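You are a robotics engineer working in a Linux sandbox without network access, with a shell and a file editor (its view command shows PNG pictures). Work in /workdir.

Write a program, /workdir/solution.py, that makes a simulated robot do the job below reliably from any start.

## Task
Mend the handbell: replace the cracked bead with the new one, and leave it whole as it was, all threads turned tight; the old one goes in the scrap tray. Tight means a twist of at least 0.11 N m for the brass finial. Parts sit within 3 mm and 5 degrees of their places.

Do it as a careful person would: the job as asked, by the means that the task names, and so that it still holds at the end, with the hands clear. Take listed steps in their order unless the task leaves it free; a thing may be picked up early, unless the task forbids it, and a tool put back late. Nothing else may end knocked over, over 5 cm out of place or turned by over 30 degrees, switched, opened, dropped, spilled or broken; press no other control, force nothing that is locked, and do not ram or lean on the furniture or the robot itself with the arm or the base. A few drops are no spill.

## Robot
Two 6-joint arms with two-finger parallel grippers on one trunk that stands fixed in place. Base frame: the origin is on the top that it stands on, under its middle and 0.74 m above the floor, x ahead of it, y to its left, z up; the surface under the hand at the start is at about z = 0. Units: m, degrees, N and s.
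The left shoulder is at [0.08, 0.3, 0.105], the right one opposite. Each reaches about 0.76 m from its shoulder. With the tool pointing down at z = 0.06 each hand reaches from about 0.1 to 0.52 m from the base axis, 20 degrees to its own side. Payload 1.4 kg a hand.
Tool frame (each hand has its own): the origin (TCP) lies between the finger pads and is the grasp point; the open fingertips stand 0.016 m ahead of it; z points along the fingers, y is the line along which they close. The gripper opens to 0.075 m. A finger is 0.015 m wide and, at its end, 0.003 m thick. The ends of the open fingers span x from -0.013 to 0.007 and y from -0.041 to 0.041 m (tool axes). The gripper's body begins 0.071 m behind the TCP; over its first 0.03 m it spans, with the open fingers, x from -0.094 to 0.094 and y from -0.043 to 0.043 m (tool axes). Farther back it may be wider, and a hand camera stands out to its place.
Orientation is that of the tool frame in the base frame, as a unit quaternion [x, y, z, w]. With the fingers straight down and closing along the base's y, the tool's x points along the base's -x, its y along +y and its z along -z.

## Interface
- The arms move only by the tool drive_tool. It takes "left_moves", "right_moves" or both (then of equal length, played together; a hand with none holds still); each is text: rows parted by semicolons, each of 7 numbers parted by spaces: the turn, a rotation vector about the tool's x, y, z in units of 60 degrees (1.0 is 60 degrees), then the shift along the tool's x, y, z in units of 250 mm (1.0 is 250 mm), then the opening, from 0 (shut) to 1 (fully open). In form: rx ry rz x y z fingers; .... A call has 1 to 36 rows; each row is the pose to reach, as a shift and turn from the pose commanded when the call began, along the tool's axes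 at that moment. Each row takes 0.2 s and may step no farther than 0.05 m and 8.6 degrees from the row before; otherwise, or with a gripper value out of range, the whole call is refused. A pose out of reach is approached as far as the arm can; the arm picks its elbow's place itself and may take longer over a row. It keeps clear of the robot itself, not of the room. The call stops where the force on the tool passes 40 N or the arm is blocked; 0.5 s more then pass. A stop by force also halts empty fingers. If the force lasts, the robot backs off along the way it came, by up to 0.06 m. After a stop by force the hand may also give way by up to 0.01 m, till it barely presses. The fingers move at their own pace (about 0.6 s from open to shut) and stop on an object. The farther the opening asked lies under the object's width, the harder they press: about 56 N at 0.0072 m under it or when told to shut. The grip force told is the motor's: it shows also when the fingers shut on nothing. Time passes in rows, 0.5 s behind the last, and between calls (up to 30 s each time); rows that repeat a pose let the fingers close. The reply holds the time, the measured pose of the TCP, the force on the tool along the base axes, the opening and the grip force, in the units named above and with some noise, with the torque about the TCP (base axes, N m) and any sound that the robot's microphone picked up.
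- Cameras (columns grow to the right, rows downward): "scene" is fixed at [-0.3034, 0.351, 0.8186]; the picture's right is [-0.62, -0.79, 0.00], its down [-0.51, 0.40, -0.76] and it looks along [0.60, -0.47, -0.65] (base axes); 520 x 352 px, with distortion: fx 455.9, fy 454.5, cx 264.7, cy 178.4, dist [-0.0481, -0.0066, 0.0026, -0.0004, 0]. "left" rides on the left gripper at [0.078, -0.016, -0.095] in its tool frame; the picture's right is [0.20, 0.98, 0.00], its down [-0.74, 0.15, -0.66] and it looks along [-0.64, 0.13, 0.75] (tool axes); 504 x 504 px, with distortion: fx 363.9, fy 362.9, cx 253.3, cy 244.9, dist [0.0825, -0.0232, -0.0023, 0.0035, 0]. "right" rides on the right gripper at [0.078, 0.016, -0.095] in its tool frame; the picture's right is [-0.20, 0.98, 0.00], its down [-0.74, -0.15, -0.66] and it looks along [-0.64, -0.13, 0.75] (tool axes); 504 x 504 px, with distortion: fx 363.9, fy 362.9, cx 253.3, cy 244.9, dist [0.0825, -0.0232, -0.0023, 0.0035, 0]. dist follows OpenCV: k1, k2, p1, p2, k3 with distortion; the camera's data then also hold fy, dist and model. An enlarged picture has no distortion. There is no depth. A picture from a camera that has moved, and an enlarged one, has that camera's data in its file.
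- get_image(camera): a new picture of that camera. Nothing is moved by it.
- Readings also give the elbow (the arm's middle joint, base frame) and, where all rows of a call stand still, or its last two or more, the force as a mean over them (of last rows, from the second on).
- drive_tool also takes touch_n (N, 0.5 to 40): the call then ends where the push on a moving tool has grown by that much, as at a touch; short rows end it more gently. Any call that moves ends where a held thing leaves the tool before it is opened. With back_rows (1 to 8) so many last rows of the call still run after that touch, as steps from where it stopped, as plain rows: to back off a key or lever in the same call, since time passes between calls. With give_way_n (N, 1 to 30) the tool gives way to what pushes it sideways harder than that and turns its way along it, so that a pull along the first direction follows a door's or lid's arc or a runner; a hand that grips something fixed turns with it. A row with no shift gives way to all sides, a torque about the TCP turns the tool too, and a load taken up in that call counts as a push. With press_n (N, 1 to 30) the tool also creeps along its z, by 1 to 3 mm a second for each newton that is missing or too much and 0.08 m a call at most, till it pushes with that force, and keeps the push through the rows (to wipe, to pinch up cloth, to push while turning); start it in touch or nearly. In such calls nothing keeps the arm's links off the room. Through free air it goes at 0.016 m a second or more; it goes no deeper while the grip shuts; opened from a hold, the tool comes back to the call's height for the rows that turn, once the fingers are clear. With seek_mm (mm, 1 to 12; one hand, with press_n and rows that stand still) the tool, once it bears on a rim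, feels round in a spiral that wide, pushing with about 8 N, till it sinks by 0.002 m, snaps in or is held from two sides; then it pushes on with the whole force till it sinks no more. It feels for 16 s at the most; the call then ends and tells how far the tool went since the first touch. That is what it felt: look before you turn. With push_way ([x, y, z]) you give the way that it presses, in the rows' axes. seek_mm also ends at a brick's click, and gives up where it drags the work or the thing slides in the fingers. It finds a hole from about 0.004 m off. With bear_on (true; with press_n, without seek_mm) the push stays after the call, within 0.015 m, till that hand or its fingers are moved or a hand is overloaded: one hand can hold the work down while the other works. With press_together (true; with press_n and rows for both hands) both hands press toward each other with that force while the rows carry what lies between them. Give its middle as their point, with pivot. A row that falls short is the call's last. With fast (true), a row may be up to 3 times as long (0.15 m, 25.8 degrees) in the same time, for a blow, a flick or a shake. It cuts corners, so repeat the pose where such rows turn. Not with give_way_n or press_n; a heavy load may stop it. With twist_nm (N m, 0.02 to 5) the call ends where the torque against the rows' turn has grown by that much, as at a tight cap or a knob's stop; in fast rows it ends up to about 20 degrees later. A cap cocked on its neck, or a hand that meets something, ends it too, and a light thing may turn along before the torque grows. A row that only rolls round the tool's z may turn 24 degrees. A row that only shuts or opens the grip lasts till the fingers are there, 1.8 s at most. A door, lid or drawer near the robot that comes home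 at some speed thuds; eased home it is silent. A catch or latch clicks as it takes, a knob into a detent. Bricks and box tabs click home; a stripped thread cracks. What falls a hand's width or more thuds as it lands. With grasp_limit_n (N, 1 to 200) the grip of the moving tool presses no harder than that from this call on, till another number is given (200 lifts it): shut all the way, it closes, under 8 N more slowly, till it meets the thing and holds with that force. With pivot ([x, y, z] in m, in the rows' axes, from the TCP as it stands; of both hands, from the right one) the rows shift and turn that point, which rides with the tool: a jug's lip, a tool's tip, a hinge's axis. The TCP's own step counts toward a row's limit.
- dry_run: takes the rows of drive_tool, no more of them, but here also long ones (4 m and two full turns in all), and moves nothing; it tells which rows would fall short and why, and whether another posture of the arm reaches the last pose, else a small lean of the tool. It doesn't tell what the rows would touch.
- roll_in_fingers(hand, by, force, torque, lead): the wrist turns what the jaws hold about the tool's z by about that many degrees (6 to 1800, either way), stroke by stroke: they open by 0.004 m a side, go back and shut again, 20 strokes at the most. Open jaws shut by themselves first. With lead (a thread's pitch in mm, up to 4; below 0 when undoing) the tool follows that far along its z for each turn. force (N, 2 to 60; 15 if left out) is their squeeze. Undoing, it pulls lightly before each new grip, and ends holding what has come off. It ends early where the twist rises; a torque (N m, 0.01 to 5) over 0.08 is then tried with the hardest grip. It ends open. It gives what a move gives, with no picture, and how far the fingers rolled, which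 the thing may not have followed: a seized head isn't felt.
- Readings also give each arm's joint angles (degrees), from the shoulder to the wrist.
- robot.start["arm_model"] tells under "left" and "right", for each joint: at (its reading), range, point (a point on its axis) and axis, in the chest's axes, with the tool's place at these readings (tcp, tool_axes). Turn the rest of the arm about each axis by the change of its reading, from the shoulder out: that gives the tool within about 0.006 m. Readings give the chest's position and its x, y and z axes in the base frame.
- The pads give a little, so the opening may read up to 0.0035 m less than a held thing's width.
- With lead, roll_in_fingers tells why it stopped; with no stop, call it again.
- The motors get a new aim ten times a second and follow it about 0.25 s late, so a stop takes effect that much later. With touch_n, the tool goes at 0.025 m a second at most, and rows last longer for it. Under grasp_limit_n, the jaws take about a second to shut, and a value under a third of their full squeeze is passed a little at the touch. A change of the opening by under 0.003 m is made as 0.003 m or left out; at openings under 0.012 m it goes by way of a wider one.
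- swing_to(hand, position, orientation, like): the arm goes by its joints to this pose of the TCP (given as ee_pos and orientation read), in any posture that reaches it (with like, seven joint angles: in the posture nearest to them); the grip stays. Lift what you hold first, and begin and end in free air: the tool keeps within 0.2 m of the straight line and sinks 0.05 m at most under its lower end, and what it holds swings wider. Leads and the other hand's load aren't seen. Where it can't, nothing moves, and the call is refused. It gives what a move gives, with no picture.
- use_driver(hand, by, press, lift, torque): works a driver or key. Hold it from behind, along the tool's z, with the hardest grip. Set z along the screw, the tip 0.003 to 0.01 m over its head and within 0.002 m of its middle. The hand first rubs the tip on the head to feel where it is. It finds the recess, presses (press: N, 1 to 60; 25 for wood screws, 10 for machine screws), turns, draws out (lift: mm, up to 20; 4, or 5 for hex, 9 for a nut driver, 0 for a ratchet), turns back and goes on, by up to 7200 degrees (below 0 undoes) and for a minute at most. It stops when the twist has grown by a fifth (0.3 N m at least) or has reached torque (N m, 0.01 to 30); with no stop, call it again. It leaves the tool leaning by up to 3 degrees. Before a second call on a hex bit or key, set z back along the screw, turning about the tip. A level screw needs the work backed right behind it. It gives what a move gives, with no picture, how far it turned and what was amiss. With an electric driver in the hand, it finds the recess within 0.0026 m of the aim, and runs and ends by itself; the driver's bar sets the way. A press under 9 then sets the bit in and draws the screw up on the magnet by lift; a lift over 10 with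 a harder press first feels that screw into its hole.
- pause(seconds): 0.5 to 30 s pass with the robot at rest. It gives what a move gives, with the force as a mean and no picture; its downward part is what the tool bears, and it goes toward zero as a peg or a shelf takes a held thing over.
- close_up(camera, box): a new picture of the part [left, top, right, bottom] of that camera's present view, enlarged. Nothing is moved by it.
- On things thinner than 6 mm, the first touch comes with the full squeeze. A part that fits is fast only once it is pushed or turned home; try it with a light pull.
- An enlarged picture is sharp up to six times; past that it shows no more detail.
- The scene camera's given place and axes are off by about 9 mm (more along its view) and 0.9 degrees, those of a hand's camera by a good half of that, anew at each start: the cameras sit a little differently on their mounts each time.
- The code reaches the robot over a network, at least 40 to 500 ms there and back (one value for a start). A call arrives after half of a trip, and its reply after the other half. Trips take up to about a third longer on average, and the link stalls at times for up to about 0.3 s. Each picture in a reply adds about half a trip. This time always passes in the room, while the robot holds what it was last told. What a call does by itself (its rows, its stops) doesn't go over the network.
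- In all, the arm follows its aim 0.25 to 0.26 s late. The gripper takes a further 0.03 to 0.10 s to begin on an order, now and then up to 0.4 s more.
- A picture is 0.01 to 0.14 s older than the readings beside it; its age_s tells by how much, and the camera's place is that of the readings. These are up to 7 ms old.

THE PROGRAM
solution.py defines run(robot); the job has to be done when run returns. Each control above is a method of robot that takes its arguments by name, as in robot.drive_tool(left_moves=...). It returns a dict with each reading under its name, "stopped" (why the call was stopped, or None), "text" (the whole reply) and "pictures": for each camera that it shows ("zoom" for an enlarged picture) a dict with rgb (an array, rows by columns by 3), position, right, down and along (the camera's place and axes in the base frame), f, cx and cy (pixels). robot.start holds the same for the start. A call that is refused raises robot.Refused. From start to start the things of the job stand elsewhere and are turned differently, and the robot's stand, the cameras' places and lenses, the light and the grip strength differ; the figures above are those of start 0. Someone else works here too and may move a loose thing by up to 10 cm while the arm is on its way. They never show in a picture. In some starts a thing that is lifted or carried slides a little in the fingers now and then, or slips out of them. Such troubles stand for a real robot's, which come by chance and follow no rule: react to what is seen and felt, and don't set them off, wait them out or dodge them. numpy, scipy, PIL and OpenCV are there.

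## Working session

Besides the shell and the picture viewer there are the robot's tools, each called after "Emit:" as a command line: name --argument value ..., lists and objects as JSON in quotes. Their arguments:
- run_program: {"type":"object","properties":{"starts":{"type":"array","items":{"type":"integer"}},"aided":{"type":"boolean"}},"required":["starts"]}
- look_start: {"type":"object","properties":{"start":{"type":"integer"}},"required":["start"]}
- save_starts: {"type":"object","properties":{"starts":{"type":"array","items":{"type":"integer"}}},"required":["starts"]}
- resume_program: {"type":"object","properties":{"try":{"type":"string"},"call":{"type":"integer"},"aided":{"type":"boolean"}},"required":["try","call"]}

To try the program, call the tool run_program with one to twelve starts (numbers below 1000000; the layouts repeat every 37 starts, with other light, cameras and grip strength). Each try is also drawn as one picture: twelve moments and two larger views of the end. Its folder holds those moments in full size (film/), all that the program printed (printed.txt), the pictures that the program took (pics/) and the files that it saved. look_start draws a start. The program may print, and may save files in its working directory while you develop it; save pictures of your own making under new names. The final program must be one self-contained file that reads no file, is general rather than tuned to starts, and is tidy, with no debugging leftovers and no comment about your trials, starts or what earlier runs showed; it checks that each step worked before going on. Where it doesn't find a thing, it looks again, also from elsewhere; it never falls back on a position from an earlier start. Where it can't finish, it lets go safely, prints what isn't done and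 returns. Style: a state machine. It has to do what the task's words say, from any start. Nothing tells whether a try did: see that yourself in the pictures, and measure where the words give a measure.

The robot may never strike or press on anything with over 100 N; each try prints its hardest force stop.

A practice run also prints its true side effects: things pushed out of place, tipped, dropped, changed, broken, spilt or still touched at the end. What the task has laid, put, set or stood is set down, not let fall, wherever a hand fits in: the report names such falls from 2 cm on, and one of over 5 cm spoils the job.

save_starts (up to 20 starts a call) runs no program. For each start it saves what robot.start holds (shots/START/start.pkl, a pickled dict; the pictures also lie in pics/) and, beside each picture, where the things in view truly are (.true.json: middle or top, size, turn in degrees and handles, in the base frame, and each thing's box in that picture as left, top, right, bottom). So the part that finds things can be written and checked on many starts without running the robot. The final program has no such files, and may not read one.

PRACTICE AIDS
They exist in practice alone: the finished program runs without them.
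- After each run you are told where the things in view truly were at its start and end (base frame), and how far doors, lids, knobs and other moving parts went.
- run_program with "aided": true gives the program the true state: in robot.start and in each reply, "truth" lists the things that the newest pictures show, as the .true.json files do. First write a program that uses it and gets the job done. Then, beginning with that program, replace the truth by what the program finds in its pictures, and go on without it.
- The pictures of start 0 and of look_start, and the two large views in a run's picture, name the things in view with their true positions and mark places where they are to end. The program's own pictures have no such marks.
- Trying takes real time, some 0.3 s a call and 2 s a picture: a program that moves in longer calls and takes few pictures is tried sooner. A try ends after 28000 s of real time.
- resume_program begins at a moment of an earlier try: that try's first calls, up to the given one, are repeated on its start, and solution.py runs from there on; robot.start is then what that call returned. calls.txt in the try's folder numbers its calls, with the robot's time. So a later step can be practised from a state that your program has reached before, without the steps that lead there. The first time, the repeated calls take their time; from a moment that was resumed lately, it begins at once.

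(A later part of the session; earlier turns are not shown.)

```bash
cd /workdir && sed -n 1,430p src/e_job.py
```

```text
# ---------------------------------------------------------------- the job

THREAD_PITCH, THREAD_TURNS = 0.8 * MM, 6
GRIP_FORCE, FULL_GRIP = 25, 200

# In N m beyond the twist that is felt while the finial runs free: it begins to bear, it is tight, it is well tight.
BEARING, TIGHT, WELL_TIGHT = 0.05, 0.135, 0.19
TURNING_PITCH = 10 * DEG  # puts the wrist right above the finial, so that a press does not tip the bell
PLAY = 0.014  # by how much the open fingers are wider than a part
OVER_ROD, JUST_OVER_ROD = TIP + 0.015, TIP + 0.009
TEST_LIFT = 0.014
YAWS = [0, -25, 25, -50, 50, -75, 75]  # degrees
MOST_STEPS, MOST_TROUBLES, MOST_IN_A_ROW, MOST_STROKES = 200, 40, 10, 45

# Yaw and pitch in degrees, and how far back from the bell and how high the tool stands, in mm.
CALIBRATION_VIEWS = [(0, 15, 60, 210), (45, 15, 50, 210), (70, 15, 110, 110), (75, 10, 30, 200), (25, 28, 100, 235),
                     (-25, 5, 60, 170), (-70, 15, 110, 110), (-75, 10, 30, 200), (-45, 15, 50, 210), (0, 20, 20, 200)]


class Part:
    """A loose part. It is gripped by its middle, some way ahead of the tool's origin.

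    On the table, its place is where its foot would be if it were turned upright about its middle.
    """

    def __init__(self, name, outline, colour, ahead, pitch=PITCH):
        self.name, self.outline, self.colour, self.ahead, self.pitch = name, outline, colour, ahead * MM, pitch
        self.height, self.width = outline[-1, 1], 2 * outline[:, 0].max()
        self.place, self.axis, self.last_seen, self.false_leads = None, UP, None, []
        self.misses, self.aim_off = 0, 0.0

    @property
    def lying(self):
        return self.axis[2] < 1

    def shape(self, height=0.0):
        return self.outline + [0, height], self.colour

    def grasp(self, foot, R):
        return foot + self.height / 2 * UP - self.ahead * R[:, 2], R

    def axis_in_hand(self, R, axis):
        """An axis in the tool's frame. A bead has no top, so its end that is nearer to the wrist counts as such."""
        return -R.T @ axis if symmetric(self.outline) and axis @ R @ attitude(0, PITCH)[2] < 0 else R.T @ axis

    def settle(self, sighting):
        """Takes its place and axis from a sighting on the table."""
        self.place = self.last_seen = sighting.foot + self.height / 2 * (sighting.axis - UP)
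        upward = abs(sighting.axis[2]) if symmetric(self.outline) else sighting.axis[2]
        self.axis = UP if upward > np.cos(28 * DEG) else sighting.axis


def upright_pitch(axis):
    """The pitch of the tool that sets an axis in its frame upright."""
    return np.arctan2(-axis[0], -axis[2])


def box(foot, radius, low, high):
    return foot + np.array([(x, y, z) for x in (-radius, radius) for y in (-radius, radius) for z in (low, high)])


def prior(across_table, height):
    return np.diag([across_table, across_table, height]) ** 2


# How far a guess may be off, as a covariance of its place and a spread of its tilt.
ANYHOW = prior(0.03, 0.03), 5 * DEG
BELL_ON_TABLE = prior(0.03, 0.7 * MM), 0.15 * DEG
ON_TABLE = prior(0.03, 1.5 * MM), 0.15 * DEG
JUST_SEEN = prior(3 * MM, 1.5 * MM), 0.15 * DEG
IN_HAND = prior(1.6 * MM, 1.6 * MM), 1.5 * DEG


class Job:
    """The state machine. Each state does one step and returns the next state, or None to have it chosen."""

    def __init__(self, robot):
        self.robot = robot
        self.arms = [Arm(robot, "right"), Arm(robot, "left")]
        self.cast = colour_cast(robot.start["pictures"]["scene"])
        self.overview = View(robot.start["pictures"]["scene"], self.cast)
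        self.cracked, self.new = Part("cracked bead", BALL, "purple", 11), Part("new bead", BALL, "purple", 10)
        self.finial = Part("finial", KNOB, "gold", 7, TURNING_PITCH)
        upper = [Part("lower silver bead", FLUTED, "silver", 13.3), Part("green bead", BARREL, "green", 7),
                 Part("orange bead", FACETED, "orange", 11), Part("upper silver bead", FLUTED, "silver", 13.3), self.finial]
        self.stack, self.wanted = [self.cracked] + upper, [self.new] + upper
        self.arm = self.bell = self.tray = self.held = self.grip = self.lost = None
        self.rise, self.free_twists = 0.0, [0.09]
        self.surveyed = self.scrapped = self.regrip = self.tight = self.done = False
        self.troubles, self.in_a_row = 0, 0

    # What is where

    def seat(self, count=None):
        """The height at which a part sits on so many others."""
        return SHOULDER + sum(part.height for part in self.stack[:count])

    def top_foot(self):
        return self.bell + (self.seat(-1) + self.rise) * UP

    def bell_shapes(self):
        return [(BODY, "gold"), (ROD, "gold")] + [part.shape(self.seat(k) + self.rise * (part is self.finial))
                                                  for k, part in enumerate(self.stack)]

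    def on_table(self, without=None):
        return [part for part in self.wanted + [self.cracked] if part.place is not None and part is not without]

    def columns(self, without=None):
        """What stands on the table, as upright columns (x, y, radius, top)."""
        columns = [(*part.place[:2], 0.014, 0.027) if part.lying else (*part.place[:2], part.width / 2, part.height)
                   for part in self.on_table(without)]
        if self.bell is not None:
            columns += [(*self.bell[:2], np.interp(z, BODY[1:-1, 1], BODY[1:-1, 0]), z + 0.004) for z in np.arange(0, 0.06, 0.004)]
            columns += [(*self.bell[:2], 0.003, TIP), (*self.bell[:2], 0.0135, self.seat() + self.rise)]
        if self.tray is not None and without is not self.cracked:
            columns.append((*self.tray[:2], *TRAY[-2]))
        return columns

    def known_things(self, view, without):
        """Where a picture shows the fingers and the things whose places are known."""
        mask = view.silhouette(self.bell_shapes(), self.bell, UP)
        for part in self.on_table(without):
            mask |= view.silhouette([part.shape()], part.place + part.height / 2 * (UP - part.axis), part.axis)
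        if self.tray is not None and without is not self.cracked:
            mask |= view.silhouette([(TRAY * [0.75, 1], "red")], self.tray, UP)
        if view.joints is not None:
            mask |= finger_mask(view, self.arm)
        margin = int(0.003 * view.f / norm(self.bell - view.pos)) + 1
        return cv2.dilate(mask, np.ones((2 * margin + 1,) * 2, "u1"))

    def held_mask(self, view):
        return view.silhouette([self.held.shape()], *self.held_pose())

    def carrying(self, foot, R):
        """The pose, turned about like R, that stands the held part upright with its foot at a point."""
        for _ in range(4):
            R = turn(np.cross(R @ self.grip[1], UP)) @ R
        return foot - R @ self.grip[0], R

    def setting(self, spot, R):
        """The pose in which the held part, turned with R, rests on a spot."""
        foot, axis = self.grip
        return spot + resting_height(self.held.outline, R @ axis) * UP - R @ (foot + self.held.height / 2 * axis), R

    def held_pose(self):
        p, R = self.arm.pose
        return p + R @ self.grip[0], R @ self.grip[1]

    def hold(self, part, middle, axis):
        p, R = self.arm.pose
        axis = part.axis_in_hand(R, axis)
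        self.held, self.grip = part, (R.T @ (middle - p) - part.height / 2 * axis, axis)

    def hand_spheres(self, width):
        if self.held is None:
            return hull(width)
        return np.vstack([hull(width), [*self.grip[0] + self.held.height / 2 * self.grip[1], self.held.width / 2]])

    # Moving

    def try_travel(self, p, R, opening=None):
        """Takes the lowest way to a pose that leaves room round the hand and what it holds; returns whether there is one."""
        arm, ways = self.arm, []
        spheres = self.hand_spheres(arm.width if opening is None else opening)
        if opening is not None and arm.width > opening + 0.005:
            arm.fingers(opening)
        for poses in routes(arm, (p, R)):
            gaps = clearance([arm.pose] + poses, spheres, self.columns(), np.abs([p, arm.pose[0]]).max(0))
            ways.append((min(gaps.min() + MM - min(ROOM_ENOUGH, gaps[0], max(gaps[-1], 0)), 0), poses))
        for lack, poses in sorted(ways, key=lambda way: -way[0]):
            if lack > -ROOM_ENOUGH * 0.6 and arm.can_follow(poses):
                try:
                    arm.follow(poses, opening)
                except Blocked:
                    arm.barred.append((p, R))
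                    raise
                return True
        return False

    def travel(self, p, R, opening=None):
        if not self.try_travel(p, R, opening):
            raise Trouble(f"the {self.arm.hand} arm finds no free way")

    def has_room(self, poses, goal, without=None):
        """Whether the hand can take poses near a goal and keeps clear of all things there."""
        gaps = clearance(poses, hull(self.arm.width), self.columns(without), goal + [0.02, 0, 0])
        return gaps.min() > ROOM_ENOUGH and self.arm.can_follow(poses)

    def attitude_for(self, point, suits, pitches=(20,), yaws=YAWS):
        """The plainest attitude toward a point that suits, or None."""
        attitudes = (facing(self.arm, point, yaw * DEG, pitch * DEG) for pitch in pitches for yaw in yaws)
        return next(filter(suits, attitudes), None)

    def rest(self):
        """Takes the hand up and away from the bell."""
        poses = [post(self.arm, -self.arm.side * azimuth * DEG, 0.25) for azimuth in (0, 35, 70)]
        if not any(self.try_travel(p, R) for p, R in poses if self.bell is None or norm(flat(p - self.bell)) > 0.1):
            raise Trouble(f"the {self.arm.hand} arm cannot get clear")

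    def use_arm_for(self, point):
        """Goes on with the arm that is nearer to a point. Its hand is first lifted above all things."""
        arm = min(self.arms, key=lambda arm: norm(point - arm.base) + 0.03 * arm.side)
        if arm is not self.arm:
            if self.arm:
                self.rest()
            self.arm = arm
            arm.go(flat(arm.pose[0]) + (TRAVEL_HEIGHT + 0.01) * UP, facing(arm, arm.pose[0]))

    def bell_hides(self, point, p, R):
        """Whether the bell stands between a point of the table and the camera of a hand in a pose."""
        if self.bell is None:
            return False
        line = np.linspace(flat(point) + 0.012 * UP, p + R @ self.arm.mount[0], 50) - self.bell
        return (np.hypot(line[:, 0], line[:, 1]) < np.interp(line[:, 2], [0, SHOULDER, TIP + 0.02], [0.045, 0.028, 0.025], right=0)).any()

    def stand_off(self, point):
        """Goes to where the hand's camera looks at a point; returns whether it has a good view.

        It looks outward from above all things, but steeply near the arm's base and from a side behind the bell.
        """
        arm, out, special = self.arm, flat(point) - self.arm.base, []
        radius = np.clip(norm(out) - 0.1, 0.15, min(0.34, 0.29 / max(unit(out)[0], 0.1)))
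        posts = [post(arm, bearing(out), radius + more) for more in np.arange(0, 0.05, 0.005)]
        if self.bell is not None and norm(out) < 0.22:
            special = [(arm.base + max(norm(out), 0.14) * unit(out) + height * UP, facing(arm, point, yaw * DEG, 0))
                       for height in (0.15, 0.1) for yaw in YAWS]
        elif self.bell_hides(point, *posts[0]):
            attitudes = [facing(arm, point, yaw * DEG, 17 * DEG) for yaw in (35, -35, 60, -60)]
            special = [(flat(point) + back * unit(flat(R[:, 0])) + 0.205 * UP, R) for back in (0.06, 0.11) for R in attitudes]
        if any(not self.bell_hides(point, *pose) and self.has_room([pose], self.bell) and self.try_travel(*pose) for pose in special):
            return True
        return any(self.try_travel(*pose) for pose in posts if arm.reaches([pose])) and not special

    # Looking

    def scene(self, points=None):
        """A picture from the fixed camera, enlarged to the points if any are given."""
        if points is None:
            view = View(self.robot.get_image(camera="scene")["pictures"]["scene"], self.cast)
        else:
            view = View(self.robot.close_up(camera="scene", box=self.overview.frame(points))["pictures"]["zoom"], self.cast)
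        view.pos = self.overview.pos
        return view

    def surveys(self, near=None):
        """Pictures of the table from one place after another, beginning round a point if one is given."""
        if near is not None:
            self.rest()
            yield self.scene(box(flat(near), 0.085, 0, 0))
            self.stand_off(near)
            yield self.arm.look()
        self.rest()
        yield self.scene()
        base, side = self.arm.base, self.arm.side
        points = [base + radius * heading(-side * azimuth * DEG) for radius in (0.26, 0.15) for azimuth in (10, 45, 80, -25)]
        for point in points if self.bell is None else points[:4] + [self.bell + 0.09 * unit(self.bell - base)] + points[4:]:
            self.stand_off(point)
            yield self.arm.look()
            yield self.scene()

    def search_bell(self, place, extent, trust=BELL_ON_TABLE):
        """A sighting of the bell within some way of a place, or None."""
        shapes = self.bell_shapes()
        view = self.arm.look(box(flat(place), extent + 0.015, 0, shapes[-1][0][-1, 1]))
        fingers = finger_mask(view, self.arm)
        sightings = (fit(view, shapes, foot, UP, *trust, 6 * MM, fingers) for foot in candidates(view, shapes, place, extent, fingers))
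        return next((sighting for sighting in sightings if sighting and sighting.share > 0.55), None)

    def search_part(self, part, place, extent):
        """A sighting of a part on the table within some way of a place, or None."""
        view = self.arm.look(box(flat(place), extent + 0.02, 0, part.height))
        sightings = (fit_part(view, part.shape(), foot + part.height / 2 * UP, UP, ON_TABLE, 5 * MM, finger_mask(view, self.arm), True)
                     for foot in candidates(view, [part.shape()], place, extent, self.known_things(view, part))[:3])
        return next(filter(None, sightings), None)

    def sight_bell(self, trust=BELL_ON_TABLE, reach=4 * MM):
        foot = self.bell
        view = self.arm.look(np.vstack([box(foot, 0.04, 0, 0.02), box(foot, 0.016, TIP, max(self.seat(), TIP) + 0.01)]))
        best, fingers = None, finger_mask(view, self.arm)
        for more in (1, 2):
            sighting = fit(view, self.bell_shapes(), foot, UP, *trust, more * reach, fingers)
            if sighting and sighting.matched > 30 and sighting.share > (best.share if best else 0.5):
                best = sighting
                if best.share > 0.75:
                    break
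        return best

    def see_bell(self):
        """Brings the bell's place up to date."""
        before = self.bell = flat(self.bell)
        sighting = self.sight_bell() or self.search_bell(before, 0.12)
        self.bell = sighting and sighting.foot
        if sighting is None or norm(self.bell - before) > 0.012:
            raise Trouble("the bell is not where it was")

    def see_part(self, part, trust=ON_TABLE):
        """Brings up to date where and how a part rests on the table."""
        before = flat(part.place)
        view = self.arm.look(box(before, 0.022, 0, part.height))
        middle = before + resting_height(part.outline, part.axis) * UP
        sighting = (fit_part(view, part.shape(), middle, part.axis, (trust[0], 5 * DEG if part.lying else trust[1]), 4 * MM,
                             finger_mask(view, self.arm), True) or self.search_part(part, before, 0.035))
        if sighting is None:
            part.place, part.axis, part.last_seen = None, UP, before
            part.false_leads.append(before)
            raise Trouble(f"the {part.name} is not where it was")
        part.settle(sighting)

    def see_held(self):
        """Brings up to date how the held part sits in the fingers."""
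        part, (foot, axis) = self.held, self.held_pose()
        if not self.holding():
            raise Trouble(f"the {part.name} is not in the fingers")
        middle = foot + part.height / 2 * axis
        view = self.arm.look(box(middle, 0.016, -0.016, 0.014))
        sighting = fit_part(view, part.shape(), middle, axis, IN_HAND, 5 * MM, finger_mask(view, self.arm), False)
        if sighting:
            self.hold(part, sighting.foot + part.height / 2 * sighting.axis, sighting.axis)

    def holding(self):
        return self.held is not None and self.arm.opening == 0 and self.arm.width > 0.6 * min(self.held.width, self.held.height)

    def sight_on_rod(self, part, view, count):
        """A sighting of a part that sits on so many others, or None."""
        foot = self.bell + (self.seat(count) + self.rise * (part is self.finial)) * UP
        sighting = fit(view, [part.shape()], foot, UP, prior(0.5 * MM, 3 * MM if part is self.finial else MM), 0.5 * DEG,
                       5 * MM if part is self.finial else 2 * MM, finger_mask(view, self.arm))
        return sighting if sighting and sighting.share > 0.55 else None

    def rod_views(self, low, high):
        """Enlarged pictures of the rod between two heights, from one side after another."""
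        for yaw in (0, 40, -40):
            R = facing(self.arm, self.bell, yaw * DEG)
            pose = self.bell + 0.205 * UP + 0.04 * unit(flat(R[:, 0])), R
            if self.has_room([pose], self.bell) and self.try_travel(*pose):
                self.see_bell()
                yield self.arm.look(box(self.bell, 0.018, low - 0.005, high + 0.005))

    def see_tray(self):
        """Brings the tray's place up to date from close by; returns whether a purple bead lies in it."""
        def pose(R):
            return self.tray + 0.095 * UP + 0.06 * unit(flat(R[:, 0])), R

        R = self.attitude_for(self.tray, lambda R: self.has_room([pose(R)], self.tray), (20, 30, 10))
        if R is not None and self.try_travel(*pose(R)):
            seen, filled = find_tray(self.arm.look())
            if seen is not None:
                self.tray = seen
                return filled
        return self.search_tray()

    def search_tray(self):
        for view in self.surveys():
            lead, filled = find_tray(view)
            if lead is not None:
                self.stand_off(lead)
                seen, filled_too = find_tray(self.arm.look())
                self.tray = lead if seen is None else seen
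                return filled or filled_too
        raise Trouble("the tray is nowhere to be seen")

    def find_part(self, part):
        """Looks for a part on the table, first round where it was last."""
        near = flat(self.bell if part.last_seen is None else part.last_seen)
        for count, view in enumerate(self.surveys(part.last_seen)):
            extent = 0.115 if count < 2 and part.last_seen is not None else 0.36
            leads = candidates(view, [part.shape()], near, extent, self.known_things(view, part))
            for lead in sorted(leads, key=lambda lead: norm(lead - near)):
                if any(norm(lead - other) < 0.015 for other in part.false_leads) or not on_bench(lead):
                    continue
                if not self.stand_off(lead):
                    part.place, part.axis = lead, UP
                    return
                sighting = self.search_part(part, lead, 0.03)
                if sighting:
                    return part.settle(sighting)
        part.false_leads = []
        raise Trouble(f"the {part.name} is nowhere to be seen")

    # Steps that several states share

    def close_on(self, part, locate, R):
        """Centres the open fingers on a part, whose foot locate looks for, and grips it."""
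        arm = self.arm
        for _ in range(3):
            foot = part.last_seen = locate()
            p, R = part.grasp(foot, R)
            miss = arm.pose[0] - p
            if norm(miss) > 0.012:
                raise Trouble(f"the {part.name} is not between the fingers")
            if norm(flat(miss)) < 1.2 * MM and abs(miss[2]) < 1.5 * MM or norm(arm.go(p, R, free=False)) < MM:
                break
        arm.fingers(0.0, grasp_limit_n=FULL_GRIP if part is self.finial else GRIP_FORCE)
        sizes = [part.width, part.height] if part.lying else [part.width]
        if not min(sizes) - 3.5 * MM < arm.width < max(sizes) + 3.5 * MM:
            self.lost = part if part in self.stack else None
            arm.fingers(part.width + PLAY)
            raise Trouble(f"the fingers missed the {part.name}")
        (p, R), middle = arm.pose, foot + part.height / 2 * UP
        self.hold(part, middle - (middle - p) @ R[:, 1] * R[:, 1], part.axis)
        part.place, part.axis, part.false_leads, self.regrip = None, UP, [], False

    def locate_top(self):
        self.see_bell()
        return self.top_foot()

    def by_rod(self):
        return self.bell is not None and norm(flat(self.arm.pose[0] - self.bell)) < 0.045

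    def way_up(self, height):
        """Poses that lead straight up. If that cannot be, they lean off the arm's base or turn to the usual attitude."""
        arm, (p, R) = self.arm, self.arm.pose
        slants = [0] if self.by_rod() else [0, 0.25, 0.5]
        ways = [between((p, R), (p + height * (UP + slant * unit(flat(p) - arm.base)), end), 0.012, 6 * DEG)
                for end in (R, facing(arm, p)) for slant in slants]
        return next(filter(arm.can_follow, ways), ways[0])

    def let_go(self, lift):
        poses = [self.arm.pose] * 5 + self.way_up(lift)
        opening, self.lost, self.held = self.held.width + PLAY, self.held, None
        self.arm.follow(poses, [0.0] + [opening] * len(poses))
        self.lost = None

    def turning_pose(self, foot, yaw):
        return self.finial.grasp(foot, facing(self.arm, self.bell, yaw, self.finial.pitch))

    def stroke_range(self):
        """The yaws between which the hand can turn the finial."""
```

```bash
cd /workdir && sed -n 431,870p src/e_job.py
```

```text
        ends = [next((yaw for yaw in way * np.arange(80, -31, -10) * DEG
                      if self.arm.can_follow([self.turning_pose(self.bell + (TIP + MM) * UP, yaw + way * 4 * DEG)])), 0.0)
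                for way in (-1, 1)]
        if ends[1] - ends[0] < 30 * DEG:
            raise Trouble("the finial is out of reach")
        return ends

    def grip_finial(self, yaw):
        """Brings the open fingers round the finial at a yaw and grips it."""
        arm, opening = self.arm, self.finial.width + 0.02
        if norm(arm.pose[0] - self.finial.grasp(self.top_foot(), arm.pose[1])[0]) > 0.015:
            self.travel(*self.finial.grasp(self.top_foot() + 0.04 * UP, facing(arm, self.bell)), opening)
            arm.go(*self.turning_pose(self.locate_top(), 0))
        begin = turn_vector(arm.pose[1] @ self.turning_pose(self.bell, 0)[1].T)[2]
        poses = [self.turning_pose(self.top_foot(), k) for k in np.linspace(begin, yaw, 2 + int(abs(yaw - begin) / (7 * DEG)))]
        poses = [arm.pose] * 3 + between(arm.pose, poses[0], 0.01, 6 * DEG) + poses[1:]
        self.held = None
        arm.follow(poses, [arm.opening] + [opening] * len(poses))
        self.close_on(self.finial, self.locate_top, poses[-1][1])

    def screw(self, angle, feel=False):
        """Turns the held finial; with feel, step by step until it is tight. Returns whether it is."""
        free = np.median(self.free_twists)

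        def tight(twists):
            last = np.r_[np.zeros(5), twists][-5:] - free
            return last[-2:].min() > WELL_TIGHT or last.min() > TIGHT

        def next_step(twists):
            if not feel:
                return np.inf
            return 0 if tight(twists) else 5 * DEG if twists and twists[-1] > free + BEARING else 12 * DEG

        turned, twists = self.arm.press_and_turn(self.held_pose()[0], angle, next_step)
        self.rise = np.clip(self.rise + turned / (2 * np.pi) * THREAD_PITCH, 0, THREAD_TURNS * THREAD_PITCH)
        if angle < 0 and self.rise > 0.3 * THREAD_PITCH and not tight(twists):
            self.free_twists += twists
        return tight(twists)

    def comes_off(self):
        """Lifts the finial and sees whether the beads stay behind; if not, it sets the bell down again."""
        arm, (p, R), lift = self.arm, self.arm.pose, TEST_LIFT
        arm.go(p + lift * UP, R, step=0.004, free=False)
        foot = self.held_pose()[0] - (self.seat(-1) + self.rise + lift / 2) * UP
        view = arm.look(box(foot, 0.018, self.seat(2) - lift, self.seat(-1) + lift))
        sighting = fit(view, self.bell_shapes()[4:6], foot, UP, prior(MM, 0.01), DEG, 9 * MM, finger_mask(view, arm))
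        if sighting and sighting.share > 0.5 and (sighting.foot + self.seat(3) * (sighting.axis - UP))[2] < foot[2]:
            return True
        self.bell = self.bell + flat(arm.go(p, R, step=0.004, free=False))
        return False

    def free_spots(self):
        """Places on the table where the hand has room to stand a part and to take it again, the best first."""
        arm, spots = self.arm, []
        columns = np.array(self.columns())
        for radius in np.arange(0.165, 0.41, 0.015):
            for azimuth in np.arange(-1.5, 1.5, 0.015 / radius):
                spot = arm.base + radius * heading(azimuth)
                gap = (np.linalg.norm(columns[:, :2] - spot[:2], axis=1) - columns[:, 2]).min()
                if 0.11 < spot[0] < LEAFLET_FOOT - 0.045 and -0.43 < spot[1] < 0.38 and gap > 0.024 and norm(spot - self.bell) > 0.085:
                    crowding = max(0.042 - gap, 0) + (max(0.08 - norm(spot - self.new.place), 0) if self.new.place is not None else 0)
                    spots.append((norm(spot - self.bell) + 10 * crowding + 2 * max(0.24 - radius, radius - 0.34, 0), spot))
        for _, spot in sorted(spots, key=lambda item: item[0]):
            plain = [self.finial.grasp(spot + height * UP - inward * unit(spot - arm.base), facing(arm, spot))
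                     for inward, height in ((0, HOVER), (0, -0.012), (0.012, HOVER / 2), (0.012, HOVER))]
            if clearance(plain, hull(0.045), columns).min() > ROOM_ENOUGH and arm.can_follow(plain):
                yield spot

    def settings_down(self):
        """Free spots and attitudes in which to put the held part there: upright, or so that it rights itself.

        If the grip does not allow that, it is laid on its side, to be gripped anew.
        """
        arm, spheres, columns, yaws = self.arm, hull(0.04), self.columns(), [0, -40, 40, -80, 80]
        spots = self.free_spots()
        nearest = list(islice(spots, 6))
        plans = [(nearest, (0, -8, 8, -15, 15), yaws), (nearest, (90, -90), yaws[::-1]), (chain(nearest, spots), (None,), yaws)]
        for spot, tilt, yaw in ((spot, *rest) for some, *turns in plans for spot in some for rest in product(*turns)):
            R = facing(arm, spot, yaw * DEG)
            if tilt is not None:
                R = self.carrying(spot, facing(arm, spot, yaw * DEG, upright_pitch(self.grip[1])))[1] @ turn([0, tilt * DEG, 0])
            poses = [self.setting(spot + height * UP, R) for height in (HOVER, 0)]
            if off_table(poses[-1], spheres) and clearance(poses, spheres, columns).min() > ROOM_ENOUGH and arm.can_follow(poses):
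                yield spot, R

    def grasps(self, part):
        """Attitudes in which the hand can take a part off the table, the best first. They square up to a lying part."""
        arm, options = self.arm, []
        columns, spheres = self.columns(part), hull(part.width + PLAY)
        out, axis = flat(part.place) - arm.base, UP if part is self.cracked else part.axis
        askew = (bearing(axis) - bearing(out)) % (15 * DEG) * part.lying
        pitches = np.radians(range(-35, 51, 5) if part.lying else [0, 10, 20, 30, 40, 50, part.pitch / DEG])
        for lean, yaw, pitch in product((0, -15, 15, -30), np.arange(-105, 91, 15) * DEG + askew, np.unique(pitches.round(3))):
            R = turn(lean * DEG * np.cross(unit(out), UP)) @ facing(arm, part.place, yaw, pitch)
            poses = [part.grasp(part.place + height * UP, R) for height in (HOVER, HOVER / 2, 0)]
            held = part.axis_in_hand(R, axis)
            gap = clearance(poses, spheres, columns, part.place).min() if off_table(poses[-1], spheres) else 0
            if gap > MM:
                options.append((abs(yaw) / (90 * DEG) + abs(lean) / 5 + abs(upright_pitch(held) - part.pitch) / (8 * DEG)
                                + 30 * max(abs(held[1]) - 0.1, 0) + max(ROOM_ENOUGH - gap, 0) / (2 * MM), poses))
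        options = (poses for _, poses in sorted(options, key=lambda option: option[0]) if arm.reaches(poses))
        return (poses[0][1] for poses in islice(options, 60) if arm.can_follow(poses))

    def threading_pose(self):
        """The pose over the rod from which the held part can go down it, or None if it must be gripped anew."""
        finial, axis = self.held is self.finial, self.grip[1]
        if not 3 * DEG < upright_pitch(axis) < 42 * DEG or finial and axis @ attitude(0, self.finial.pitch)[2] < np.cos(13 * DEG):
            return None
        ways = ([self.carrying(self.bell + height * UP, facing(self.arm, self.bell, yaw * DEG)) for height in (top, self.seat())]
                for top in (OVER_ROD, JUST_OVER_ROD) for yaw in [30, 15] * finial + YAWS)
        return next((poses[0] for poses in ways if self.arm.can_follow(poses)), None)

    # States

    def begin(self):
        """Lifts one hand. The other stays where it is."""
        self.use_arm_for(next(iter(candidates(self.overview, self.bell_shapes(), WORK_MIDDLE, 0.45)), WORK_MIDDLE))

    def find_bell(self):
        for view in self.surveys():
            for lead in candidates(view, self.bell_shapes(), WORK_MIDDLE, 0.45)[:2]:
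                if not self.surveyed:
                    self.use_arm_for(lead)
                self.stand_off(lead)
                if self.held is None:
                    self.arm.note_fingertips(self.arm.look())
                    self.arm.learn()
                sighting = self.search_bell(lead, 0.1, ANYHOW)
                if sighting:
                    self.arm.note_standing(sighting, moved=True)
                    self.bell = self.arm.learn()
                    return None if self.surveyed else self.calibrate
        raise Trouble("the bell is nowhere to be seen")

    def calibrate(self):
        """Looks at the bell from several sides, to learn where the hand and its camera truly are."""
        arm = self.arm
        for yaw, pitch, back, height in CALIBRATION_VIEWS:
            R = facing(arm, self.bell, yaw * DEG, pitch * DEG)
            poses = [(self.bell + MM * (height * UP + share * back * unit(flat(R[:, 0]))), R) for share in (1, 0.7, 0.4)]
            if not any(self.has_room([pose], self.bell) and self.try_travel(*pose) for pose in poses):
                continue
            sighting = self.sight_bell(ANYHOW, 8 * MM) or self.search_bell(self.bell, 0.12, ANYHOW)
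            if sighting:
                arm.note_standing(sighting, moved=norm(flat(sighting.foot - self.bell)) > 0.025)
                arm.note_fingertips(arm.look(box(arm.pose[0] + 0.012 * R[:, 2], 0.035, 0, 0)))
                self.bell = arm.learn()
        if len(arm.sightings) < 4:
            self.bell = None
            raise Trouble("the bell cannot be seen well")
        while self.finial.pitch < PITCH and arm.solve(*self.turning_pose(self.bell + JUST_OVER_ROD * UP, 0)) is None:
            self.finial.pitch += DEG

    def survey(self):
        """Sets the fixed camera right by the bell, and finds the tray and the new bead."""
        self.rest()
        for lead in candidates(self.scene(), self.bell_shapes(), self.bell, 0.06)[:1]:
            self.overview.pos = self.overview.pos - (lead - flat(self.bell))
        self.search_tray()
        self.find_part(self.new)
        self.surveyed = True

    def unscrew(self):
        """Turns the finial until it comes off. The last strokes end where the hand can lift it."""
        low, high = self.stroke_range()
        self.tight = False
        undone, tried = self.rise / THREAD_PITCH, THREAD_TURNS - 0.25
        for _ in range(MOST_STROKES):
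            end = high if undone + (high - low) / (2 * np.pi) < tried else min(high, 30 * DEG)
            self.grip_finial(low)
            self.screw(end - low)
            undone += (end - low) / (2 * np.pi)
            if undone > tried and self.comes_off():
                self.stack.pop()
                self.rise = 0.0
                self.see_held()
                R = facing(self.arm, self.bell, end / 2, self.finial.pitch + 5 * DEG)
                self.arm.go(self.bell + OVER_ROD * UP - R @ self.grip[0], R)
                return None
        raise Trouble("the finial does not come off")

    def take_off(self):
        """Lifts the top bead off the rod. For the lowest, the hand leans further, to keep off the rod's tip."""
        arm, part = self.arm, self.stack[-1]
        feet = self.bell + OVER_ROD * UP, self.top_foot()
        R = self.attitude_for(self.bell, lambda R: arm.can_follow([part.grasp(foot, R) for foot in feet]),
                              (30, 34, 27) if len(self.stack) == 1 else (20, 15, 25))
        if R is None:
            raise Trouble(f"the {part.name} is out of reach")
        self.travel(*part.grasp(feet[0], R), part.width + PLAY + 0.004)
        arm.go(*part.grasp(self.locate_top(), R))
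        self.close_on(part, self.locate_top, R)
        self.stack.pop()
        arm.follow(self.way_up(OVER_ROD - self.seat()))

    def park(self):
        """Puts the held part on a free spot of the table."""
        arm, part = self.arm, self.held
        for spot, R in self.settings_down():
            if self.try_travel(*self.setting(spot + HOVER * UP, R)):
                break
        else:
            raise Trouble(f"there is no room for the {part.name}")
        before = self.grip[1]
        self.see_held()
        if before @ self.grip[1] < np.cos(8 * DEG):
            raise Trouble(f"the {part.name} has turned in the fingers")
        view = arm.look(box(spot, 0.04, 0, 0.02))
        for other in self.on_table():
            for lead in candidates(view, [other.shape()], spot, 0.028, self.known_things(view, None) | self.held_mask(view)):
                sighting = fit(view, [other.shape()], lead, UP, *ON_TABLE, 4 * MM, finger_mask(view, arm))
                if sighting and sighting.share > 0.6:
                    other.settle(sighting)
                    raise Trouble(f"the {other.name} is in the way")
        arm.go(*self.setting(spot + 0.004 * UP, R), step=0.015)
        arm.go(*self.setting(spot - MM * UP, R), step=0.002, free=False)
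        foot, axis = self.held_pose()
        part.place = part.last_seen = flat(foot + part.height / 2 * axis)
        self.let_go(HOVER)
        if axis[2] > np.cos(5 * DEG):
            self.learn_level(part)
        self.see_part(part)

    def learn_level(self, part):
        """The size of a part that has just been stood on the table shows how high the hand truly is there."""
        view = self.arm.look(box(part.place, 0.022, 0, part.height))
        sighting = fit(view, [part.shape()], part.place, UP, prior(4 * MM, 4 * MM), 3 * DEG, 4 * MM, finger_mask(view, self.arm))
        if sighting and sighting.score > 0.75 and abs(sighting.foot[2]) < 5 * MM:
            self.arm.note_standing(sighting, moved=True)
            self.arm.learn()

    def scrap(self):
        """Lays the cracked bead in the tray."""
        arm, part = self.arm, self.cracked

        def poses(R):
            return [self.setting(self.tray + height * UP, R) for height in (0.045, 0.004)]

        self.see_tray()
        self.see_held()
        R = self.attitude_for(self.tray, lambda R: self.has_room(poses(R), self.tray, part), (30, 40, 20, 50, 10, 0))
        if R is None:
            raise Trouble("the tray is out of reach")
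        self.travel(*poses(R)[0])
        view = arm.look()
        floor = view.pixel(self.tray + 0.004 * UP + 0.02 * np.array([heading(k * np.pi / 4) for k in range(8)]))
        if sample(view.colour("red"), floor).mean() < 0.7:
            raise Trouble("the tray is not where it was")
        arm.go(*poses(R)[1], step=0.008, free=False)
        part.last_seen = self.tray
        self.let_go(0.05)
        self.scrapped = self.see_tray()

    def fetch(self):
        """Takes the part that is needed next off the table."""
        arm, part = self.arm, self.wanted[len(self.stack)] if self.scrapped else self.cracked
        if part is self.cracked and self.see_tray():
            part.place, self.scrapped = None, True
            return None
        if part.place is None:
            self.find_part(part)
        place, axis = part.place, part.axis
        R = next((R for R in self.grasps(part) if self.try_travel(*part.grasp(place + HOVER * UP, R), part.width + PLAY)), None)
        if R is None:
            part.false_leads.append(place)
            part.place, part.axis = None, UP
            raise Trouble(f"the {part.name} is out of reach")
        self.see_part(part)
        if norm(part.place - place) > 0.008 or abs(part.axis @ axis) < np.cos(15 * DEG):
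            raise Trouble(f"the {part.name} is not as it was")

        def locate():
            self.see_part(part, JUST_SEEN)
            return part.place

        arm.follow([part.grasp(part.place + height * UP, R) for height in np.linspace(HOVER, 0, 5)], free=False)
        self.close_on(part, locate, R)
        arm.follow(self.way_up(HOVER))
        self.see_held()

    def thread(self):
        """Sets the held part on the rod's tip. If it misses, the way that the tip has tilted it tells where to aim next."""
        arm, part, pose = self.arm, self.held, self.threading_pose()
        if pose is None or self.regrip:
            return self.park
        self.travel(*pose)
        self.see_held()
        if self.held_pose()[1][2] < np.cos(8 * DEG):
            raise Trouble(f"the {part.name} has turned in the fingers")
        self.see_bell()
        part.last_seen, R = self.bell, pose[1]
        outward = -unit(flat(R[:, 0]))
        tip = self.bell + TIP * UP + part.aim_off * outward
        arm.settle(*self.carrying(tip + 0.004 * UP, R), 0.7 * MM, step=0.006)
        short = arm.go(*self.carrying(tip - (0.003 if part is self.finial else 0.006) * UP, R), step=0.003, free=False)[2]
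        self.see_held()
        if short < 2 * MM and self.held_pose()[1][2] > np.cos(12 * DEG):
            if self.start_thread() if part is self.finial else self.lead_down():
                return None
        arm.go(flat(arm.pose[0]) + self.carrying(tip + 0.012 * UP, R)[0][2] * UP, arm.pose[1], step=0.008, free=False)
        self.see_held()
        part.misses, tilt = part.misses + 1, self.held_pose()[1] @ outward
        searching = (0, 2.2, -2.2, 4.4, -4.4)[part.misses % 5] * MM
        part.aim_off = part.aim_off - 2.2 * MM * np.sign(tilt) if abs(tilt) > np.sin(8 * DEG) else searching
        self.regrip = part.misses % 3 == 0
        raise Trouble(f"the {part.name} does not go on the rod")

    def lead_down(self):
        """Leads the held bead down to its seat and leaves it there, if it is seen to be on the rod."""
        arm, part = self.arm, self.held
        p, R = self.carrying(flat(self.held_pose()[0]) + (self.seat() + MM) * UP, arm.pose[1])
        short = max((FINGER_ROOM - (p - self.bell - TIP * UP) @ R[:, 2]) / R[2, 2], 0)
        arm.go(p + short * UP, R, step=0.008, free=False)
        bell = self.sight_bell((prior(3 * MM, 2 * MM), 3 * DEG), 6 * MM)
        if bell is None or norm(np.cross(self.held_pose()[0] - bell.foot, bell.axis)) > 6 * MM:
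            return False
        self.stack.append(part)
        self.let_go(OVER_ROD - self.seat(-1) - short)
        if not self.sight_on_rod(part, arm.look(box(self.top_foot(), 0.018, -0.005, 0.03)), -1):
            self.lost = part
            raise Trouble(f"the {part.name} is not seen on the rod")
        return True

    def start_thread(self):
        """Gives the finial its first turn. Returns whether it took that easily and then holds at a light pull."""
        arm, (p, R), centre = self.arm, self.arm.pose, self.held_pose()[0]
        angle = next((angle for angle in np.radians([-85, -70, -55, -40]) if arm.can_follow(
            [(centre + turn(k * UP) @ (p - centre) + lift * UP, turn(k * UP) @ R)
             for k, lift in ((angle / 2, 0), (angle * 1.05, 0), (angle * 1.05, TEST_LIFT))])), -30 * DEG)
        self.rise = THREAD_TURNS * THREAD_PITCH
        if self.screw(angle, feel=True):
            self.screw(turn_vector(R @ arm.pose[1].T)[2] + 20 * DEG)
            return False
        self.stack.append(self.finial)
        if self.comes_off():
            self.stack.pop()
        return self.finial in self.stack

    def tighten(self):
        """Screws the finial down until the twist is well over what is asked."""
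        low, high = self.stroke_range()
        for _ in range(MOST_STROKES):
            self.grip_finial(high)
            if self.screw(low - high, feel=self.rise < 0.85 * THREAD_PITCH):
                self.tight = True
                self.let_go(0.035)
                return None
        raise Trouble("the finial does not get tight")

    def inspect(self):
        """Looks whether the finial is home and the cracked bead lies in the tray."""
        sightings = (self.sight_on_rod(self.finial, view, -1) for view in self.rod_views(TIP - 0.01, TIP + 0.02))
        sighting = next(filter(None, sightings), None)
        if sighting is None:
            self.lost = self.finial
            raise Trouble("the finial is not seen on the rod")
        self.rise = max(sighting.foot[2] - self.bell[2] - self.seat(-1), 0)
        if self.rise > 1.2 * MM:
            return self.unscrew
        self.done = self.scrapped = self.see_tray()

    def recover(self):
        """Gets the hand free after a step that failed."""
        arm = self.arm
        if self.held and (self.held in self.stack or not self.holding()):
            self.lost, self.held = self.held, None
            self.lost.last_seen = flat(arm.pose[0])
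        if self.held is None and arm.opening < 0.03:
            arm.fingers(0.042)
        lift = (OVER_ROD + 0.025 if self.by_rod() else HOVER + 0.02) - arm.pose[0][2]
        if lift > 0.004 and arm.can_follow(way := self.way_up(lift)):
            arm.follow(way)

    def take_stock(self):
        """Sees whether a part that has left the fingers is on the rod, or else where on the table."""
        part = self.lost
        if part in self.stack:
            self.stack.remove(part)
        views = self.rod_views(self.seat(), self.seat() + part.height)
        on_rod = norm(flat(part.last_seen - self.bell)) < 0.085 and any(self.sight_on_rod(part, view, None) for view in views)
        self.lost = part.place = None
        if on_rod:
            self.stack.append(part)
            return
        if part is self.finial:
            self.rise, self.tight = 0.0, False
        if part is not self.cracked:
            self.find_part(part)

    def choose(self):
        """The state that comes next, by how things stand."""
        if self.done:
            return None
        if self.bell is None:
            return self.find_bell
        if not self.surveyed:
            return self.survey if len(self.arm.sightings) > 3 else self.calibrate
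        if self.lost:
            return self.take_stock
        if self.held is self.cracked:
            return self.scrap
        if self.held and self.held not in self.stack:
            return self.thread if self.scrapped and self.held is self.wanted[len(self.stack)] else self.park
        if self.cracked in self.stack:
            return self.unscrew if self.stack[-1] is self.finial else self.take_off
        if self.stack != self.wanted or not self.scrapped:
            return self.fetch
        return self.inspect if self.tight else self.tighten

    def wind_up(self):
        """Puts down what is still held, takes the hand clear and tells what is not done."""
        for step in [self.rest] if self.done else [self.recover, self.park] * 2 + [self.recover, self.rest]:
            if self.held or step != self.park:
                with suppress(Trouble, self.robot.Refused):
                    step()
        undone = [f"the {part.name} is not on the rod" for part in self.wanted if part not in self.stack]
        undone += ["the finial is not tight"] * (not self.tight) + ["the cracked bead is not in the tray"] * (not self.scrapped)
        print("The bell is mended." if self.done else "Not done: " + ("; ".join(undone) or "the last check") + ".")

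    def run(self, state):
        for _ in range(MOST_STEPS):
            if state is None:
                break
            progress = len(self.stack), self.scrapped, self.surveyed
            try:
                state = state() or self.choose()
            except (Trouble, self.robot.Refused) as trouble:
                self.troubles, self.in_a_row = self.troubles + 1, self.in_a_row + 1
                if self.troubles > MOST_TROUBLES or self.in_a_row > MOST_IN_A_ROW:
                    print(f"Giving up: {trouble}.")
                    break
                state = self.recover
            if progress != (len(self.stack), self.scrapped, self.surveyed):
                self.in_a_row = 0
        self.wind_up()


def run(robot):
    job = Job(robot)
    job.run(job.begin)
```

```bash
cd /workdir && for f in src/*.py; do awk -v f=$f 'length>120{printf "%s:%d:%d: %s\n", f, NR, length, $0}' $f; done; python -c "import black" ; python -c "import autopep8"; python -c "import yapf"; python --version
```

```text
src/b_vision.py:212:127:                 found[-1] += colour_edges(view, colour, pixels[seen], normals[seen], max(reach * scale, 3), max(4, MM * scale))
src/b_vision.py:227:131:     """The pose of a turned thing as a picture gives it, the share of its rims that matched, and a score that stresses its hole."""
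src/b_vision.py:246:133:     stages = [(way, True) for way in np.geomspace(reach, 2.5 * MM, int(reach / 0.002))] if shapes[0][1] in HUES else [(reach, False)]
src/b_vision.py:253:121:         moves = [np.broadcast_to(e, arms.shape) for e in np.eye(3)] + [np.cross(np.cross(axis, e), arms) for e in lean.T]
src/b_vision.py:254:123:         J = np.array([((view.pixel(points + 1e-5 * move) - pixels) * normals).sum(1) / 1e-5 for move in moves] + [outer]).T
src/b_vision.py:266:121:     return Sighting(view, middle - height * axis, axis, to_foot @ np.linalg.inv(information) @ to_foot.T, matched, outer)
src/b_vision.py:285:131:         return (view.on_level(view.pixel(point), resting_height(outline, axis)) if on_table else point) - outline[-1, 1] / 2 * axis
src/b_vision.py:308:125:     other = fit_anyhow(view, shape, expected.foot + half * expected.axis if expected else middle, trust[0], hidden, on_table)
src/b_vision.py:346:135:     glitter = cv2.GaussianBlur((step / (step + 0.1) * (np.ptp(rgb, axis=2) < 0.2 * rgb.max(2))).astype("f4"), (0, 0), 1.2 * millimetre)
src/b_vision.py:348:134:     inside, outside = (np.sort([sample(glitter, view.pixel(middles + radius * way)) for way in ways], 0) for radius in (0.005, 0.017))
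src/c_arm.py:82:137:         return q if met and (read > self.chain.limits[:, 0] + margin).all() and (read < self.chain.limits[:, 1] - margin).all() else None
src/c_arm.py:110:121:             numbers = [*turn_vector(self.aim[1].T @ aim[1]) / (60 * DEG), *self.aim[1].T @ (aim[0] - self.aim[0]) / 0.25,
src/c_arm.py:117:134:         if not self.reaches(poses) or any(norm(p - at) < 0.02 and norm(R - axes) < 0.4 for p, R in poses for at, axes in self.barred):
src/c_arm.py:162:121:         """Presses down and turns the tool about the upright through a centre; returns the turn made and the twists felt.
src/c_arm.py:168:128:             angles = np.r_[[] if done else [0, 0], np.linspace(done, end, int((end - done) / (7.1 * DEG)) + 2)] * np.sign(angle)
src/c_arm.py:176:121:             self.aim, self.aim_known = (flat(self.aim[0]) + (self.reading[0][2] - GIVE * PRESS) * UP, self.aim[1]), False
src/c_arm.py:228:133:             blocks = [np.c_[np.diag(1 / ERROR_RANGE), np.zeros((size, 2 * len(stands))), (self.errors - USUAL_ERRORS) / ERROR_RANGE]]
src/d_room.py:17:121:     return np.interp(-z, [-0.016, 0.035, 0.063], [-0.005, -0.045, -0.094]), np.interp(-z, [-0.016, 0.07], [0.004, 0.025])
src/e_job.py:87:124:                  Part("orange bead", FACETED, "orange", 11), Part("upper silver bead", FLUTED, "silver", 13.3), self.finial]
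src/e_job.py:115:131:             columns += [(*self.bell[:2], np.interp(z, BODY[1:-1, 1], BODY[1:-1, 0]), z + 0.004) for z in np.arange(0, 0.06, 0.004)]
src/e_job.py:164:125:         """Takes the lowest way to a pose that leaves room round the hand and what it holds; returns whether there is one."""
src/e_job.py:216:138:         return (np.hypot(line[:, 0], line[:, 1]) < np.interp(line[:, 2], [0, SHOULDER, TIP + 0.02], [0.045, 0.028, 0.025], right=0)).any()
src/e_job.py:231:126:             special = [(flat(point) + back * unit(flat(R[:, 0])) + 0.205 * UP, R) for back in (0.06, 0.11) for R in attitudes]
src/e_job.py:232:134:         if any(not self.bell_hides(point, *pose) and self.has_room([pose], self.bell) and self.try_travel(*pose) for pose in special):
src/e_job.py:243:124:             view = View(self.robot.close_up(camera="scene", box=self.overview.frame(points))["pictures"]["zoom"], self.cast)
src/e_job.py:257:125:         points = [base + radius * heading(-side * azimuth * DEG) for radius in (0.26, 0.15) for azimuth in (10, 45, 80, -25)]
src/e_job.py:258:124:         for point in points if self.bell is None else points[:4] + [self.bell + 0.09 * unit(self.bell - base)] + points[4:]:
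src/e_job.py:268:135:         sightings = (fit(view, shapes, foot, UP, *trust, 6 * MM, fingers) for foot in candidates(view, shapes, place, extent, fingers))
src/e_job.py:274:135:         sightings = (fit_part(view, part.shape(), foot + part.height / 2 * UP, UP, ON_TABLE, 5 * MM, finger_mask(view, self.arm), True)
src/e_job.py:303:124:         sighting = (fit_part(view, part.shape(), middle, part.axis, (trust[0], 5 * DEG if part.lying else trust[1]), 4 * MM,
src/e_job.py:323:128:         return self.held is not None and self.arm.opening == 0 and self.arm.width > 0.6 * min(self.held.width, self.held.height)
src/e_job.py:328:121:         sighting = fit(view, [part.shape()], foot, UP, prior(0.5 * MM, 3 * MM if part is self.finial else MM), 0.5 * DEG,
src/e_job.py:413:121:         """Poses that lead straight up. If that cannot be, they lean off the arm's base or turn to the usual attitude."""
src/e_job.py:432:122:                       if self.arm.can_follow([self.turning_pose(self.bell + (TIP + MM) * UP, yaw + way * 4 * DEG)])), 0.0)
src/e_job.py:445:127:         poses = [self.turning_pose(self.top_foot(), k) for k in np.linspace(begin, yaw, 2 + int(abs(yaw - begin) / (7 * DEG)))]
src/e_job.py:490:135:                 if 0.11 < spot[0] < LEAFLET_FOOT - 0.045 and -0.43 < spot[1] < 0.38 and gap > 0.024 and norm(spot - self.bell) > 0.085:
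src/e_job.py:491:134:                     crowding = max(0.042 - gap, 0) + (max(0.08 - norm(spot - self.new.place), 0) if self.new.place is not None else 0)
src/e_job.py:492:123:                     spots.append((norm(spot - self.bell) + 10 * crowding + 2 * max(0.24 - radius, radius - 0.34, 0), spot))
src/e_job.py:507:128:         plans = [(nearest, (0, -8, 8, -15, 15), yaws), (nearest, (90, -90), yaws[::-1]), (chain(nearest, spots), (None,), yaws)]
src/e_job.py:511:128:                 R = self.carrying(spot, facing(arm, spot, yaw * DEG, upright_pitch(self.grip[1])))[1] @ turn([0, tilt * DEG, 0])
src/e_job.py:513:130:             if off_table(poses[-1], spheres) and clearance(poses, spheres, columns).min() > ROOM_ENOUGH and arm.can_follow(poses):
src/e_job.py:523:127:         for lean, yaw, pitch in product((0, -15, 15, -30), np.arange(-105, 91, 15) * DEG + askew, np.unique(pitches.round(3))):
src/e_job.py:529:121:                 options.append((abs(yaw) / (90 * DEG) + abs(lean) / 5 + abs(upright_pitch(held) - part.pitch) / (8 * DEG)
src/e_job.py:537:130:         if not 3 * DEG < upright_pitch(axis) < 42 * DEG or finial and axis @ attitude(0, self.finial.pitch)[2] < np.cos(13 * DEG):
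src/e_job.py:539:129:         ways = ([self.carrying(self.bell + height * UP, facing(self.arm, self.bell, yaw * DEG)) for height in (top, self.seat())]
src/e_job.py:570:121:             poses = [(self.bell + MM * (height * UP + share * back * unit(flat(R[:, 0]))), R) for share in (1, 0.7, 0.4)]
src/e_job.py:640:125:             for lead in candidates(view, [other.shape()], spot, 0.028, self.known_things(view, None) | self.held_mask(view)):
src/e_job.py:657:129:         sighting = fit(view, [part.shape()], part.place, UP, prior(4 * MM, 4 * MM), 3 * DEG, 4 * MM, finger_mask(view, self.arm))
src/e_job.py:693:128:         R = next((R for R in self.grasps(part) if self.try_travel(*part.grasp(place + HOVER * UP, R), part.width + PLAY)), None)
src/e_job.py:712:124:         """Sets the held part on the rod's tip. If it misses, the way that the tip has tilted it tells where to aim next."""
src/e_job.py:725:122:         short = arm.go(*self.carrying(tip - (0.003 if part is self.finial else 0.006) * UP, R), step=0.003, free=False)[2]
src/e_job.py:810:126:         on_rod = norm(flat(part.last_seen - self.bell)) < 0.085 and any(self.sight_on_rod(part, view, None) for view in views)
src/e_job.py:847:128:         undone += ["the finial is not tight"] * (not self.tight) + ["the cracked bead is not in the tray"] * (not self.scrapped)
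Python 3.13.15Traceback (most recent call last):
  File "<string>", line 1, in <module>
    import black
ModuleNotFoundError: No module named 'black'
Traceback (most recent call last):
  File "<string>", line 1, in <module>
    import autopep8
ModuleNotFoundError: No module named 'autopep8'
Traceback (most recent call last):
  File "<string>", line 1, in <module>
    import yapf
ModuleNotFoundError: No module named 'yapf'
```

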